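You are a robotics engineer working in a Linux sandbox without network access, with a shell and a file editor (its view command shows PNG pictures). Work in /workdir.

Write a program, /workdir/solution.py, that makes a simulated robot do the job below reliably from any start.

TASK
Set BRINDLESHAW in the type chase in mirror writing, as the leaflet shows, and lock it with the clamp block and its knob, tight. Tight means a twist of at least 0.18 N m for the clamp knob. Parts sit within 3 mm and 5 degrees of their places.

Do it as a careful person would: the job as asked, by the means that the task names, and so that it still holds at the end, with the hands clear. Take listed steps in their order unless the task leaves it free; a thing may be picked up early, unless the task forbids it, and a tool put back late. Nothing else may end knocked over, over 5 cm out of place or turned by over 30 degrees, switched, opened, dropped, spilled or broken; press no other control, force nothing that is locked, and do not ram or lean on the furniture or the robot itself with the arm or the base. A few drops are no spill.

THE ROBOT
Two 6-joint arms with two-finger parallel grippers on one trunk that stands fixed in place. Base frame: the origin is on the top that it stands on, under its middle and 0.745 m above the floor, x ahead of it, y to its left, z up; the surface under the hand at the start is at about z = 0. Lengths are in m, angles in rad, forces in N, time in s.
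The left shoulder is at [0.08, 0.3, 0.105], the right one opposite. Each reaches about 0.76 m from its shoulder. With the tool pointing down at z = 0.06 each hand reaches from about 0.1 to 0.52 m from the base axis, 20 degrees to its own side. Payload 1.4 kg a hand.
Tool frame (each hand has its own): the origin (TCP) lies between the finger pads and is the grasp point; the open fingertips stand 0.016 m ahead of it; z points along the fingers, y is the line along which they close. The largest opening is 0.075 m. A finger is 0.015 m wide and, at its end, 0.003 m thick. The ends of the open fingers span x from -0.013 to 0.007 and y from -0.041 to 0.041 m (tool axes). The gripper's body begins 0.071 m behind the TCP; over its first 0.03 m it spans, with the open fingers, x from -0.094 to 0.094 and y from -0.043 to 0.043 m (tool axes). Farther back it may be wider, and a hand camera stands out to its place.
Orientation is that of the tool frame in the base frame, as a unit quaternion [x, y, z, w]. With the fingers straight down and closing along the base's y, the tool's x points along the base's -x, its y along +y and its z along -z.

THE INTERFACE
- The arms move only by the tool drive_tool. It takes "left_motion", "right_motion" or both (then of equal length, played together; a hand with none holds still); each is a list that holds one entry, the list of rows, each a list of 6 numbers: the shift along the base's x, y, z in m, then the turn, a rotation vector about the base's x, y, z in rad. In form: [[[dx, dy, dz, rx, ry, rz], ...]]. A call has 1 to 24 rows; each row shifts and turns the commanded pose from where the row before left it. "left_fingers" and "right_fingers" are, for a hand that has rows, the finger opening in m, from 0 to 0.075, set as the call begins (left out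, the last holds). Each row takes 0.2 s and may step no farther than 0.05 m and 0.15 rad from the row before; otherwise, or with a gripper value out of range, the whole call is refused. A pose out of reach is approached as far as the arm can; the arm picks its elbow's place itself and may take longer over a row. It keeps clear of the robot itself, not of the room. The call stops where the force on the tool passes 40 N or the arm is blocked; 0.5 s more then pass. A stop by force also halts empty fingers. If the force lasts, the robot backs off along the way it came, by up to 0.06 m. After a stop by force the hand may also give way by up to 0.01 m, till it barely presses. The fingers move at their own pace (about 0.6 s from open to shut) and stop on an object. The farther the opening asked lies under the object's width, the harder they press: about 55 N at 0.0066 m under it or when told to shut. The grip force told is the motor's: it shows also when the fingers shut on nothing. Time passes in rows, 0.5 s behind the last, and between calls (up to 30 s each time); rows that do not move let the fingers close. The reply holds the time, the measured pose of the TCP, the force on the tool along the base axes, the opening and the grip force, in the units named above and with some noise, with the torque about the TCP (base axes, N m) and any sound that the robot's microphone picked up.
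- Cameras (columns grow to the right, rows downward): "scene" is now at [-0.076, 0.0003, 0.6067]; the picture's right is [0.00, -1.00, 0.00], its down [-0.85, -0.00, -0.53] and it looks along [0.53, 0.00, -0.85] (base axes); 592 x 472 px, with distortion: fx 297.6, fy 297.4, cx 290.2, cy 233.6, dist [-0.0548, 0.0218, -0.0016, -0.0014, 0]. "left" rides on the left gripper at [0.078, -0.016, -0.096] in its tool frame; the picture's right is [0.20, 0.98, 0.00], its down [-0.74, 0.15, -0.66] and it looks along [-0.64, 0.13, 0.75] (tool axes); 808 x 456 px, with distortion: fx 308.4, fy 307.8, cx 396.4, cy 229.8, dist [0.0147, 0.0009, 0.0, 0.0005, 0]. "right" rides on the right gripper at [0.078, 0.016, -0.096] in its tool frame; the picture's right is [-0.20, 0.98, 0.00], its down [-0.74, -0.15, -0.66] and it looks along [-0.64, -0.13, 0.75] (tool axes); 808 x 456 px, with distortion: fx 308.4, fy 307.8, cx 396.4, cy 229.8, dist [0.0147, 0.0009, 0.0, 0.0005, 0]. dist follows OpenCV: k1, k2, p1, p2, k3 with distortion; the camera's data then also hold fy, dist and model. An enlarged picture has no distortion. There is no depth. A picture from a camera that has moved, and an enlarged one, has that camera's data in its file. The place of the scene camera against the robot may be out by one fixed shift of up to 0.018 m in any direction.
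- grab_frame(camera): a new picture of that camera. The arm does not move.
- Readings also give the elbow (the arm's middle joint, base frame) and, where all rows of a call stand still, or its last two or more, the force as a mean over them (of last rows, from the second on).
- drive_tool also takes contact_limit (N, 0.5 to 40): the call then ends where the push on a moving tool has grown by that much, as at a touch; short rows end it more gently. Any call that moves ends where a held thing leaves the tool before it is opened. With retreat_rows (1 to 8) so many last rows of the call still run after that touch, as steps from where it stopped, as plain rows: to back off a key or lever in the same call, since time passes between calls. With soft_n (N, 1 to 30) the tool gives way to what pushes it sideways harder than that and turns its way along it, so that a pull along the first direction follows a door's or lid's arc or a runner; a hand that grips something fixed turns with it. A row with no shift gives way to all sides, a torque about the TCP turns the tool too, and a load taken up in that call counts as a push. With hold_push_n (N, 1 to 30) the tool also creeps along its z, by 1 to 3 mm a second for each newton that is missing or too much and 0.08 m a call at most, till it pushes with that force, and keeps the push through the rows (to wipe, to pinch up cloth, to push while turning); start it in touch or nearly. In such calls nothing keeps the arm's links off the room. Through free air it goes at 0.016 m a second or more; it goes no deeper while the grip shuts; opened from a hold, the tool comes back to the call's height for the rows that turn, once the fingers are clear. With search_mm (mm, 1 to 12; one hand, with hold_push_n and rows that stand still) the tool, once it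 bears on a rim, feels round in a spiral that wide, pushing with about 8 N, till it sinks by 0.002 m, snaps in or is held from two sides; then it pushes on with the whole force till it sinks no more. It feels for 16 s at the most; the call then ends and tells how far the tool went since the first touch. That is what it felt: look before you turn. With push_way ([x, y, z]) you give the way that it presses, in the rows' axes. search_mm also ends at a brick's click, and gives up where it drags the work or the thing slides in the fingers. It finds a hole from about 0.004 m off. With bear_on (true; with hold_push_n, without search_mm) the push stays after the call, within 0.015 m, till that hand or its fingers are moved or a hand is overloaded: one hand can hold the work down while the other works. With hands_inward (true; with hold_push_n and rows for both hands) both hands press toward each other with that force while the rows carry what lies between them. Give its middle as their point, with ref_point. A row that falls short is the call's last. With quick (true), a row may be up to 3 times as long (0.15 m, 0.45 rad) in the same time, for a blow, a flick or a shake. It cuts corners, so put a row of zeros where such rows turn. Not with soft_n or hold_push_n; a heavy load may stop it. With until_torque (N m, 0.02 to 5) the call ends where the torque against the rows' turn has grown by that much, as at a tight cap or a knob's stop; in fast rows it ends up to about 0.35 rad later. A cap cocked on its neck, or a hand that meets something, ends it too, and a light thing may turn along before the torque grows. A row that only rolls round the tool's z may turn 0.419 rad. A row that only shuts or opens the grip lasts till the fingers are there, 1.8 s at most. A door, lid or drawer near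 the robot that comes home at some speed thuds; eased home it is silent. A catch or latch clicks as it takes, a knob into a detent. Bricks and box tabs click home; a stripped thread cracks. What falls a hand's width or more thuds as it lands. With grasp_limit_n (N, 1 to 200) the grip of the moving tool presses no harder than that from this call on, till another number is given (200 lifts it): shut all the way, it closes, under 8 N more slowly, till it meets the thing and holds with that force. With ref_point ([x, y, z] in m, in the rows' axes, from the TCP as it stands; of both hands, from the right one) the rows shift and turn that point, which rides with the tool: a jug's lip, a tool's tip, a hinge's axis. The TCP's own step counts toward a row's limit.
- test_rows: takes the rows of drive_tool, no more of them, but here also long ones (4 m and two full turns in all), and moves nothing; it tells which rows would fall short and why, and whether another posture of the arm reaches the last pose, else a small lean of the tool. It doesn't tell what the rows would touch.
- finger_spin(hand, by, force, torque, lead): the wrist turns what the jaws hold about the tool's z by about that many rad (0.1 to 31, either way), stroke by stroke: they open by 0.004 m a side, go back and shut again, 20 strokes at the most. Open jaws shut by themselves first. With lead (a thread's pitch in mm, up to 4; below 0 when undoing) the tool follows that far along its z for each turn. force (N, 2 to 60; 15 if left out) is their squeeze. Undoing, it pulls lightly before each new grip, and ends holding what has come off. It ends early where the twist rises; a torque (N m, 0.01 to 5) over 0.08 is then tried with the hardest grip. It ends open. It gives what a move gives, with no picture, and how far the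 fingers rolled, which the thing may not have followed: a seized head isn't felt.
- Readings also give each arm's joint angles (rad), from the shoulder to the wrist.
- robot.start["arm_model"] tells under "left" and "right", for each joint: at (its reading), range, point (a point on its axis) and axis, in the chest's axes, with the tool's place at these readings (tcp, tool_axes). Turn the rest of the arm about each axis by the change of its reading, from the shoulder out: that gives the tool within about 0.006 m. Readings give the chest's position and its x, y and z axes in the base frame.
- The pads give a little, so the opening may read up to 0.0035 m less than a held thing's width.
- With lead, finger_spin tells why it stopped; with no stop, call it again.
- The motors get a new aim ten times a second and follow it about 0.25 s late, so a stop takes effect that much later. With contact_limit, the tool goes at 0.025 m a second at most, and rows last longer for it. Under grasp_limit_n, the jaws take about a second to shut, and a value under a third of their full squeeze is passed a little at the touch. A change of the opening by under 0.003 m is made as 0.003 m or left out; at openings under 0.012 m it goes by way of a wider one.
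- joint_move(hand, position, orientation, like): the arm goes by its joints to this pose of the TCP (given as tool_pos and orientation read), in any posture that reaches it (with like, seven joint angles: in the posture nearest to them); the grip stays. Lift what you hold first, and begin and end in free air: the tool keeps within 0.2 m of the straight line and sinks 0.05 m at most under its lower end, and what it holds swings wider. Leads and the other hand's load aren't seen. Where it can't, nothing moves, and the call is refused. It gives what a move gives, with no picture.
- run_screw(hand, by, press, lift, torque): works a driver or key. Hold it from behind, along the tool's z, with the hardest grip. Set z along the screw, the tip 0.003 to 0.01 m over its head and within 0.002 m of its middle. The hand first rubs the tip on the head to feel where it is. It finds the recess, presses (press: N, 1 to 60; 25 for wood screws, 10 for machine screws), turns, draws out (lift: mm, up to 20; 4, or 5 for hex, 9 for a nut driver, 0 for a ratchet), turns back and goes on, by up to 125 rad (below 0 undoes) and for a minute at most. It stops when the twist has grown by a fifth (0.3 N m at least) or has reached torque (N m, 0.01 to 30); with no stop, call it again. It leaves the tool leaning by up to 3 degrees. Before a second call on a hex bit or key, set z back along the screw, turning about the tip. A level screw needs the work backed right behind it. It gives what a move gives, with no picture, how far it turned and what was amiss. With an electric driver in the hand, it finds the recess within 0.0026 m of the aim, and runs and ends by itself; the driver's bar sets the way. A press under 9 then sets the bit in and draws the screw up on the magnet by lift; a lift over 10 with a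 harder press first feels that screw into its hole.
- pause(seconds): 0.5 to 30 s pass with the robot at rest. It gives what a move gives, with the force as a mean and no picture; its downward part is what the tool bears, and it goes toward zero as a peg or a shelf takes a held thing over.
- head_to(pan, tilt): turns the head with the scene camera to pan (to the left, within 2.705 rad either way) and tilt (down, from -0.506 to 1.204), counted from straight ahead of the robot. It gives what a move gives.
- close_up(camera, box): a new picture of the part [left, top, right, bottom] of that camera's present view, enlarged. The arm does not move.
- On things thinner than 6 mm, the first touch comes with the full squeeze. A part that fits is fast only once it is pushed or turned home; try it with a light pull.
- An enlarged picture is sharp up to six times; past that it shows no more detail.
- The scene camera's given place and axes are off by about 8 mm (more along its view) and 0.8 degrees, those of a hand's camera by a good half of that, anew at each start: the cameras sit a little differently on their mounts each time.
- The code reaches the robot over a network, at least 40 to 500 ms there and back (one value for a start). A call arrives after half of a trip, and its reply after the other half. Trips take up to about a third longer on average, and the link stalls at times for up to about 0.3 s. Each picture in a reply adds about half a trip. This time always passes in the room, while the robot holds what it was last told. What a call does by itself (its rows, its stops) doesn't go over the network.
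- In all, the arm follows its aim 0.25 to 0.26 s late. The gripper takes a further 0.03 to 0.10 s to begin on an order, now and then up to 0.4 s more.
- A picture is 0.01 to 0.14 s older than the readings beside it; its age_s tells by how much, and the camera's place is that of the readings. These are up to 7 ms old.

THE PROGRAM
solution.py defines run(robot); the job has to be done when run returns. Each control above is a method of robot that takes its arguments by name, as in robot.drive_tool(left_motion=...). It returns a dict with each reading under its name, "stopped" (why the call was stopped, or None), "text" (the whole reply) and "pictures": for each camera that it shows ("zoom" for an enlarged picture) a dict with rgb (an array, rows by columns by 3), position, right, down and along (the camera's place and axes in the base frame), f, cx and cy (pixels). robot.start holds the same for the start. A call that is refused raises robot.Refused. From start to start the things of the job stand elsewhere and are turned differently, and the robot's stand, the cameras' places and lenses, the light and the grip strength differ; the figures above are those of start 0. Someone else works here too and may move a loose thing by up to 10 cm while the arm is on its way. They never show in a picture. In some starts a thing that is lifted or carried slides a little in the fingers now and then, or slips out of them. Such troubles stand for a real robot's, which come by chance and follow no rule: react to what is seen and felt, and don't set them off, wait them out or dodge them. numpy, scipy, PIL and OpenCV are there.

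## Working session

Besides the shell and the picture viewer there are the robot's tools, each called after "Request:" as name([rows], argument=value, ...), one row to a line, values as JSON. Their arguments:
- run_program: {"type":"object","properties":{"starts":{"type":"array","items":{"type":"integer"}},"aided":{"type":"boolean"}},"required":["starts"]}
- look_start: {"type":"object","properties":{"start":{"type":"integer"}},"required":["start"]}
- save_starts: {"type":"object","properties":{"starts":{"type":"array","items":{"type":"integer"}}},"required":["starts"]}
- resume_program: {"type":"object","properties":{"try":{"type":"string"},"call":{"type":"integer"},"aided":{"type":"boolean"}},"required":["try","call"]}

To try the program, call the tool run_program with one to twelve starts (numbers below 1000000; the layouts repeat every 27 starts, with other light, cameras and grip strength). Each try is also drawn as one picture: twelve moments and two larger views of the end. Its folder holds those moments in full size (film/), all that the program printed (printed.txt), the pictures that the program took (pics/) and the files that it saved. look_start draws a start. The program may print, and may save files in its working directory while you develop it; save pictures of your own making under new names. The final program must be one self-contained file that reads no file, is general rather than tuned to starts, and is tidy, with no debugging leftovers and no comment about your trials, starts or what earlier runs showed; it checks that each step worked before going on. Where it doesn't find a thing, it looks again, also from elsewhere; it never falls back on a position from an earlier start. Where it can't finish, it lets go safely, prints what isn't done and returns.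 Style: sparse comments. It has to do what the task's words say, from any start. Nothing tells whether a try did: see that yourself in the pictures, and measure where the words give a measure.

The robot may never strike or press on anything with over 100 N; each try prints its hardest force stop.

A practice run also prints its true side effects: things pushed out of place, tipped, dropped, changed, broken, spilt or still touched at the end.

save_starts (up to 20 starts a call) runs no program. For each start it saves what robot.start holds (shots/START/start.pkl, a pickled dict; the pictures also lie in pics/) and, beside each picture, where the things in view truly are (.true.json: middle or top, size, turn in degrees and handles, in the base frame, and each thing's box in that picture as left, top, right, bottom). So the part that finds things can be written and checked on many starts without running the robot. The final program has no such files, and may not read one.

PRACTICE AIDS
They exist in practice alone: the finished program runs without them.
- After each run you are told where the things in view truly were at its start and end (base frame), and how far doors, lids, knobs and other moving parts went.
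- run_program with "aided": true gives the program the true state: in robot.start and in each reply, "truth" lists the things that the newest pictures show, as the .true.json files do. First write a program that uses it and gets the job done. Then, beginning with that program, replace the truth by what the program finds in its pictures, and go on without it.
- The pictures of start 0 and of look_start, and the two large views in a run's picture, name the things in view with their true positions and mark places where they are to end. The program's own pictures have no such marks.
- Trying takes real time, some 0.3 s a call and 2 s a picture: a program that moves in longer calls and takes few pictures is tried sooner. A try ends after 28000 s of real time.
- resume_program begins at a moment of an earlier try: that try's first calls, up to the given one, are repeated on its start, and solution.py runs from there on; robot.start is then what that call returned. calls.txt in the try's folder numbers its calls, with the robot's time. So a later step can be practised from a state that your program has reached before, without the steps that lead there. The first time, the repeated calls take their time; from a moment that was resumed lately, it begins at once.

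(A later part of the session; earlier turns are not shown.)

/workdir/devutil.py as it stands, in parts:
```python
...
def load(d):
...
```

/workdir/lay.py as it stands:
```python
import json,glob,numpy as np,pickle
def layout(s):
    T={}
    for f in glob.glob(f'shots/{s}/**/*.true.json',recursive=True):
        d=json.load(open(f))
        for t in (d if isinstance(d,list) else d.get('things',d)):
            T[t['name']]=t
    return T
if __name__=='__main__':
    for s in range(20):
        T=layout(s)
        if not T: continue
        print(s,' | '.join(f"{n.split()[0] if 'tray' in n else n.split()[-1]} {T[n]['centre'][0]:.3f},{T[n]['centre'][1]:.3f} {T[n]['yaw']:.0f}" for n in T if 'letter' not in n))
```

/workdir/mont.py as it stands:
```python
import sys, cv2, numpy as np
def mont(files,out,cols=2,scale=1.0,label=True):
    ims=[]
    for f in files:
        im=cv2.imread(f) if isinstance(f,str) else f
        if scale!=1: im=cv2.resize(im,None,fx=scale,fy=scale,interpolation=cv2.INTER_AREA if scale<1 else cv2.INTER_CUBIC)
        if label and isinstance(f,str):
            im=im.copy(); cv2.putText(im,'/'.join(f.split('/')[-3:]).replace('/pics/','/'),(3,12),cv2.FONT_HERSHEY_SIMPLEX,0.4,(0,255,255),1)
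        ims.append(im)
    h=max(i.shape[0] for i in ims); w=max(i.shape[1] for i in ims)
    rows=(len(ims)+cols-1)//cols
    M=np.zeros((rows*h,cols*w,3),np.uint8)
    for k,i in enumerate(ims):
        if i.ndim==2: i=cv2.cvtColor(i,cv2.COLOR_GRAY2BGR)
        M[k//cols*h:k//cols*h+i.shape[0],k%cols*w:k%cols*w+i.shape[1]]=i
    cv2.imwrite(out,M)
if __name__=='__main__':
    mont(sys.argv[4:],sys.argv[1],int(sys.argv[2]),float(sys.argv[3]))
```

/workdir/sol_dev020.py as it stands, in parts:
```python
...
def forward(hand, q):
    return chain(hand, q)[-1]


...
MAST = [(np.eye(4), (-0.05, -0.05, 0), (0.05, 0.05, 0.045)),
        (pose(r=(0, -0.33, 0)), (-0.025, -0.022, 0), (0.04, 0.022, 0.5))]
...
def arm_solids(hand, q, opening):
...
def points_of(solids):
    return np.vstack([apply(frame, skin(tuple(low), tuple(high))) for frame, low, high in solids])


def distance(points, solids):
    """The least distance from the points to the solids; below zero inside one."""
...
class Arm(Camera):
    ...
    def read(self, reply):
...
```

Request:
run_program(starts=[0], aided=true)

```text
start 0: the program ran to its end; ended at 307 s after 700 calls; force stops 0; side effects: none; picture: runs/021_start0/film.png
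truly, at the start (base frame, m): type chase middle [0.193, 0.12, 0.02], turned -75.0 degrees; letter b type middle [0.209, -0.255, 0.016], turned -101.0 degrees; letter r type middle [0.389, 0.195, 0.016], turned -91.0 degrees; letter i type middle [0.336, 0.271, 0.016], turned -91.0 degrees; letter n type middle [0.219, -0.206, 0.016], turned -101.0 degrees; letter d type middle [0.272, -0.217, 0.016], turned -101.0 degrees; letter l type middle [0.262, -0.266, 0.016], turned -101.0 degrees; letter e type middle [0.391, 0.345, 0.016], turned -91.0 degrees; letter s type middle [0.282, -0.168, 0.016], turned -101.0 degrees; letter h type middle [0.39, 0.245, 0.016], turned -91.0 degrees; letter a type middle [0.337, 0.321, 0.016], turned -91.0 degrees; letter w type middle [0.336, 0.221, 0.016], turned -91.0 degrees; clamp block middle [0.419, -0.031, 0.011], turned 20.0 degrees; clamp knob middle [0.241, -0.074, 0.009], turned 82.0 degrees; letter t type middle [0.391, 0.295, 0.016], turned -91.0 degrees; left type tray middle [0.363, 0.27, 0.006], turned -91.0 degrees
truly, at the end (base frame, m): type chase middle [0.193, 0.12, 0.02], turned -75.0 degrees; letter b type middle [0.209, -0.255, 0.016], turned -101.0 degrees; letter r type middle [0.389, 0.195, 0.016], turned -91.0 degrees; letter i type middle [0.336, 0.271, 0.016], turned -91.0 degrees; letter n type middle [0.219, -0.206, 0.016], turned -101.0 degrees; letter d type middle [0.272, -0.217, 0.016], turned -101.0 degrees; letter l type middle [0.262, -0.266, 0.016], turned -101.0 degrees; letter e type middle [0.391, 0.345, 0.016], turned -91.0 degrees; letter s type middle [0.282, -0.168, 0.016], turned -101.0 degrees; letter h type middle [0.39, 0.245, 0.016], turned -91.0 degrees; letter a type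 middle [0.337, 0.321, 0.016], turned -91.0 degrees; letter w type middle [0.336, 0.221, 0.016], turned -91.0 degrees; clamp block middle [0.419, -0.031, 0.011], turned 20.0 degrees; clamp knob middle [0.241, -0.074, 0.009], turned 82.0 degrees; letter t type middle [0.391, 0.295, 0.016], turned -91.0 degrees; left type tray middle [0.363, 0.27, 0.006], turned -91.0 degrees
700
real seconds 190 cpu 4 calls 700 troubles at []
```

```bash
cd /workdir && cat > an47.py <<'E'
exec(open('dev.py').read())
from collections import Counter
O=pickle.load(open('runs/021_start0/tr.pkl','rb'))
print(Counter(re.sub(r'-?\d+\.?\d*','#',o[2])[:260] for o in O).most_common(6))
h='right'
rows=[]
for q,qs,r in O:
    own=arm_solids(h,q,0.075); P=points_of(own[6:])
    t=forward(h,q)
    rows.append((('body' in r or 'itself' in r),distance(points_of(own[1:]),MAST),distance(P,own[:1]),distance(P,own[1:3]),distance(points_of(own[5:6]),own[:3]),*q,*t[:3,3]))
R=np.array(rows,float); np.save('tr.npy',R)
print(R[:,0].sum())
ok=(R[:,1]>0.008)&(R[:,2]>0.004)&(R[:,3]>0.004)
print('model ok',ok.sum(),'refused among them',R[ok,0].sum())
print(np.round(R[ok&(R[:,0]>0)][:30,1:],3))
E
OMP_NUM_THREADS=1 python3 an47.py
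```

```text
[('every row is in reach', 447), ("right hand would fall short: row # (row #: the arm would meet the robot's body; short by # m and # rad; no clear posture reaches the last pose from here; it does with the tool turned by [#, #, #] rad about the base axes)", 66), ("right hand would fall short: row #, # (row #: the arm would meet the robot's body; short by # m and # rad; no clear posture reaches the last pose from here)", 40), ("right hand would fall short: row # (row #: the arm would meet the robot's body; short by # m and # rad; no clear posture reaches the last pose from here)", 35), ("right hand would fall short: row #, #, #, #, #, #, # (row #: the arm would meet the robot's body; short by # m and # rad; another posture of the arm reaches the last pose)", 26), ("right hand would fall short: row #, #, #, #, #, #, # (row #: the arm would meet the robot's body; short by # m and # rad; no clear posture reaches the last pose from here)", 19)]
253.0
model ok 415 refused among them 39.0
[[ 0.032  0.038  0.039  0.083  1.771 -0.31   2.34   1.207  1.234 -1.853  0.01  -0.132  0.057]
 [ 0.018  0.036  0.042  0.079  2.196 -0.134  2.4    1.042  1.821 -0.975  0.035 -0.134  0.037]
 [ 0.019  0.066  0.035  0.118  2.233 -0.034  2.06   1.371  1.73  -0.544 -0.001 -0.143  0.098]
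 [ 0.234  0.021  0.024  0.082 -1.827  0.176  2.379  1.109  1.2    0.562  0.112 -0.427  0.022]
 [ 0.044  0.022  0.026  0.056  1.629 -0.46   2.467  1.146  1.921  1.604  0.067 -0.151  0.047]
 [ 0.063  0.007  0.01   0.068  1.432 -0.472  2.418  1.196  1.571  0.942  0.042 -0.172  0.066]
 [ 0.019  0.018  0.019  0.083  1.311 -0.103  2.364  1.131  1.404  0.577  0.043 -0.165  0.04 ]
 [ 0.048  0.01   0.017  0.041  1.773 -0.596  2.541  0.989  1.854  0.925  0.043 -0.154  0.046]
 [ 0.089  0.005  0.009  0.068  0.986 -0.484  2.413  1.212  1.571  1.05   0.097 -0.174  0.069]
 [ 0.036  0.041  0.043  0.097  1.812 -0.333  2.262  1.213  1.571 -0.851  0.055 -0.142  0.085]
 [ 0.17   0.019  0.022  0.059 -1.38  -0.397  2.459  1.079  1.571  0.92   0.12  -0.426  0.045]
 [ 0.04   0.038  0.044  0.084  2.062 -0.466  2.35   1.098  1.884  1.09  -0.008 -0.142  0.078]
 [ 0.011  0.062  0.062  0.077  1.732 -0.269  2.406  1.005  1.571  1.596 -0.014 -0.12   0.039]
 [ 0.244  0.022  0.008  0.094 -1.44   0.203  2.268  1.243  1.292  0.403  0.137 -0.405  0.038]
 [ 0.015  0.074  0.072  0.118  2.51   0.275  2.178  1.141  2.025 -0.734 -0.02  -0.118  0.033]
 [ 0.159  0.009  0.014  0.055 -1.249 -0.457  2.471  1.128  1.571 -0.762  0.069 -0.422  0.051]
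 [ 0.23   0.006  0.007  0.07  -1.881 -0.126  2.427  1.095  1.41   0.55   0.072 -0.424  0.031]
 [ 0.009  0.092  0.093  0.122  2.18  -0.186  2.122  1.206  1.571 -1.512 -0.029 -0.095  0.093]
 [ 0.039  0.009  0.009  0.073  1.821 -0.3    2.413  1.028  1.571  0.569  0.001 -0.165  0.042]
 [ 0.054  0.006  0.007  0.052  0.774 -0.266  2.482  1.237  1.014  1.024  0.048 -0.144  0.082]
 [ 0.015  0.032  0.032  0.096  2.057 -0.16   2.35   0.951  1.571 -0.669  0.001 -0.13   0.032]
 [ 0.037  0.027  0.029  0.066  1.286 -0.323  2.427  1.131  1.285  1.248  0.017 -0.138  0.063]
 [ 0.033  0.038  0.046  0.097  1.728 -0.303  2.282  1.163  1.571  0.812  0.003 -0.147  0.075]
 [ 0.038  0.009  0.016  0.051  2.182 -0.252  2.503  1.051  1.825 -0.999  0.053 -0.155  0.034]
 [ 0.022  0.019  0.021  0.067  1.946 -0.285  2.456  0.971  1.571 -0.703  0.032 -0.152  0.029]
 [ 0.044  0.008  0.013  0.067  1.786 -0.577  2.432  1.03   1.329 -0.741  0.016 -0.148  0.072]
 [ 0.016  0.031  0.032  0.061  2.182 -0.108  2.477  1.059  2.14  -1.071  0.085 -0.123  0.055]
 [ 0.05   0.007  0.004  0.074  1.804 -0.205  2.381  1.223  1.728 -0.539  0.083 -0.186  0.056]
 [ 0.075  0.005  0.007  0.056  2.229 -0.482  2.469  1.154  1.571 -0.696  0.014 -0.194  0.054]
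 [ 0.022  0.075  0.078  0.109  1.377 -0.295  2.233  1.121  0.945 -1.431  0.039 -0.085  0.092]]
```

```bash
cd /workdir && cat >> an47.py <<'E'
print('---')
b=np.minimum(R[:,2],R[:,3])
eb=[0.004,0.01,0.015,0.02,0.025,0.03,0.04,1]; em=[0.008,0.015,0.02,0.03,0.04,0.05,0.06,1]
for i in range(7):
    print(f'mast {em[i]:.3f}',' '.join(f"{int(R[m,0].sum()):3d}/{m.sum():<3d}" for j in range(7) for m in [(R[:,1]>em[i])&(R[:,1]<=em[i+1])&(b>eb[j])&(b<=eb[j+1])]))
# fit a cylinder/box for the trunk
from itertools import product
best=[]
sel=[k for k in range(len(O)) if b[k]>0.026]
Ps=[points_of(arm_solids(h,O[k][0],0.075)[3:]) for k in sel]; y=R[sel,0]>0
for cx,top in product((-0.04,-0.02,0,0.02,0.04),(0.06,0.1,0.15,0.2,0.3,0.6)):
    d=np.array([np.hypot(np.hypot(P[:,0]-cx,P[:,1]),np.maximum(P[:,2]-top,0)).min() for P in Ps])
    best.append(((d[~y]<d[y].max()).sum(),cx,top,round(d[y].max(),3)))
print(sorted(best)[:6],y.sum(),len(y))
d=R[sel,1]; print('mast model',(d[~y]<d[y].max()).sum(),d[y].max())
E
OMP_NUM_THREADS=1 python3 an47.py | sed -n '/^---/,$p'
```

```text
---
mast 0.008   0/0     0/0     0/0     0/0     0/0     1/1     3/4  
mast 0.015   0/1     0/0     1/1     1/1     0/0     3/3     1/7  
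mast 0.020   0/0     0/1     3/3     0/0     0/0     0/2     3/9  
mast 0.030   2/4     0/0     0/0     0/0     1/1     3/4     1/6  
mast 0.040   2/3     1/1     0/1     1/1     0/1     0/2     0/6  
mast 0.050   1/1     0/0     0/0     1/1     0/2     0/1     0/4  
mast 0.060   6/21    1/16    1/27    2/19    0/21    0/38    0/201
[(np.int64(15), -0.04, 0.1, np.float64(0.089)), (np.int64(16), -0.02, 0.1, np.float64(0.077)), (np.int64(18), -0.04, 0.15, np.float64(0.089)), (np.int64(18), -0.02, 0.15, np.float64(0.077)), (np.int64(19), -0.04, 0.06, np.float64(0.107)), (np.int64(19), -0.04, 0.2, np.float64(0.089))] 45 339
mast model 25 0.03990273167470576
```

```bash
cd /workdir && cat offline.py; sed -n 1,40p feas.py; grep -n "held B\|TROUBLE" runs/020_start14/notes.txt | head -12
```

```text
"""Planning without the simulator: ideal arms, true places."""
import pickle,sys,os,time,glob,json
import numpy as np
from lay import layout
np.set_printoptions(precision=3, suppress=True, linewidth=170)
for f in 'kin view track models solids find world sight plan job'.split():
    exec(compile(open(f'src/{f}.py').read(),f'src/{f}.py','exec'))
U=np.array([1e3]*3+[57.3]*3)
VERB=[False]
def note(*a):
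    if VERB[0]: print('   ',*a)
def show(*a): pass
def check(*a): pass
GRID={'left':dict(E=(-75,27),T=(-25,27),H=(25,27),R=(75,27),A=(-50,-27),I=(0,-27),W=(50,-27)),'right':dict(S=(-75,27),D=(-25,27),L=(25,27),C=(75,27),N=(-25,-27),B=(25,-27))}
def P(t): return pose((*t['centre'][:2],0),(0,0,math.radians(t['yaw'])))
def merged(s):
    T=layout(s)
    for d in glob.glob('runs/*_start*'):
        if int(d.split('start')[1])%27==s and os.path.exists(d+'/log.pkl'):
            first={}
            with open(d+'/log.pkl','rb') as f:
                while True:
                    try: n,name,args,r=pickle.load(f)
                    except Exception: break
                    if n>70: break
                    for t in r.get('truth') or []: first.setdefault(t['name'],t)
            for k,t in first.items(): T.setdefault(k,t)
    return T
def full(s):
    T=merged(s); out={}
    for n,k in (('type chase','chase'),('clamp block','block'),('clamp knob','knob'),('leaflet','card')):
        if n in T: out[k]=P(T[n])
    for side,g in GRID.items():
        tr=None
        for c,xy in g.items():
            n=f'letter {c.lower()} type'
            if n in T: tr=P(T[n])@pose((-xy[0]*MM,-xy[1]*MM,0))
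        if tr is not None:
            for c,xy in g.items(): out[c]=tr@pose((xy[0]*MM,xy[1]*MM,0.004))
    return out
def layouts():
    if not os.path.exists('layouts.pkl'):
        pickle.dump({s:full(s) for s in range(27)},open('layouts.pkl','wb'))
    return {s:W for s,W in pickle.load(open('layouts.pkl','rb')).items() if 'chase' in W}
class Fake:
    def __init__(s): s.start=pickle.load(open('shots/0/start.pkl','rb'))
def make(W,cls=None):
    j=(cls or Job)(Fake())
    for k,t in W.items(): j.world.put(k,t,standing(0.001,0.01))
    return j
exec(open('calib0.py').read())
from lay import layout
GRID={'left':dict(E=(-75,27),T=(-25,27),H=(25,27),R=(75,27),A=(-50,-27),I=(0,-27),W=(50,-27)),'right':dict(S=(-75,27),D=(-25,27),L=(25,27),C=(75,27),N=(-25,-27),B=(25,-27))}
def P(t): return pose((*t['centre'][:2],0),(0,0,math.radians(t['yaw'])))
def full(s):
    T=layout(s); out={}
    if not T: return out
    for n,k in (('type chase','chase'),('clamp block','block'),('clamp knob','knob'),('leaflet','leaflet')):
        if n in T: out[k]=P(T[n])
    for side,g in GRID.items():
        tr=None
        for c,xy in g.items():
            n=f'letter {c.lower()} type'
            if n in T: tr=P(T[n])@pose((-xy[0]*MM,-xy[1]*MM,0))
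        if side+' type tray' in T: tr=P(T[side+' type tray'])
        if tr is not None:
            out[side]=tr
            for c,xy in g.items(): out[c]=tr@pose((xy[0]*MM,xy[1]*MM,0.004))
    return out
def ok(hand,t,m=0.09):
    q=inverse(hand,t)
    return q is not None and (q>Q_LOW+m).all() and (q<Q_HIGH-m).all() and q[2]>0.55
def grip(flip,lean,z=0.027,across=0):
    # flip 0: camera on +x of the part
    return pose((0,0,z),rot((0,0,flip*math.pi+across*math.pi/2))@rot((math.pi,0,0))@rot((0,lean,0)))
if __name__=='__main__':
  print(grip(0,-0.35))
  for s in range(20):
    W=full(s)
    if not W: continue
    line=''
    x=0.1134
    for c in 'BRINDLESHAW':
        x-=WIDTH[c]+0.0002; G=W['chase']@pose((x+WIDTH[c]/2,0,FLOOR))
        def opts(T,f,l): return [h for h in SIDE if all(ok(h,pose((0,0,dz))@T@grip(f,l)) for dz in (0,0.04))]
        place={(h,f,l) for f in (0,1) for l in (0,-0.35,0.2) for h in opts(G,f,l)}
        pick={(h,f,l) for f in (0,1) for l in (0,-0.35,0.2) for h in opts(W[c],f,l)} if c in W else None
        good=lambda S:''.join(k for k,t in (('a',lambda o:o[1]==0),('b',lambda o:o[1]==1 and o[2]==-0.35)) if any(t(o) for o in S))
        line+=f" {c}:{good(place):2s}/{good(place&pick) if pick is not None else '?':2s}{'!' if pick is not None and not pick else ' '}"
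    print(f'{s:2d}',line, [ (k,np.round(W[k][:2,3],2).tolist()) for k in ('left','right') if k in W])
223:187 held B 1 0.8 61 [ 1.3 -0.4 -0.3  0.2 -0.3  0.4]
228:192 held B 1 0.99 10 [-0.3 -0.3 -0.0 -0.1  0.2  0.0]
229:192 held B 3 0.99 11 [-1.8  0.2  1.2 -0.0  1.8  0.1]
230:192 held B 6 0.99 11 [-1.9  0.2  1.3 -0.0  1.5  0.1]
231:192 TROUBLE B is not seen in the hand
236:197 held B 1 0.96 11 [-1.0  0.1  0.6  0.0  0.9  0.0]
237:197 held B 3 0.98 11 [-1.4  0.2  1.2  0.1 -1.0  0.1]
238:197 held B 6 0.98 10 [-1.0  0.1  1.6  0.1 -8.5  0.1]
239:197 TROUBLE B is not seen in the hand
241:201 held B 1 0.8 61 [-0.3 -0.0  0.2 -0.0 -0.2  0.1]
249:211 TROUBLE right hand out of reach, approached as far as the arm can
256:218 TROUBLE right hand out of reach, approached as far as the arm can
```

```bash
cd /workdir && ls runs/020_start14/fit_019* runs/020_start14/fit_018*; python3 mont.py v/a.png 2 0.9 runs/020_start14/fit_0192_B_0.jpg runs/020_start14/fit_0187_B_0.jpg
```

```text
runs/020_start14/fit_0180_B_0.jpg
runs/020_start14/fit_0183_B_0.jpg
runs/020_start14/fit_0187_B_0.jpg
runs/020_start14/fit_0191_chase_0.jpg
runs/020_start14/fit_0191_chase_1.jpg
runs/020_start14/fit_0192_B_0.jpg
runs/020_start14/fit_0196_chase_0.jpg
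runs/020_start14/fit_0196_chase_1.jpg
runs/020_start14/fit_0197_B_0.jpg
```

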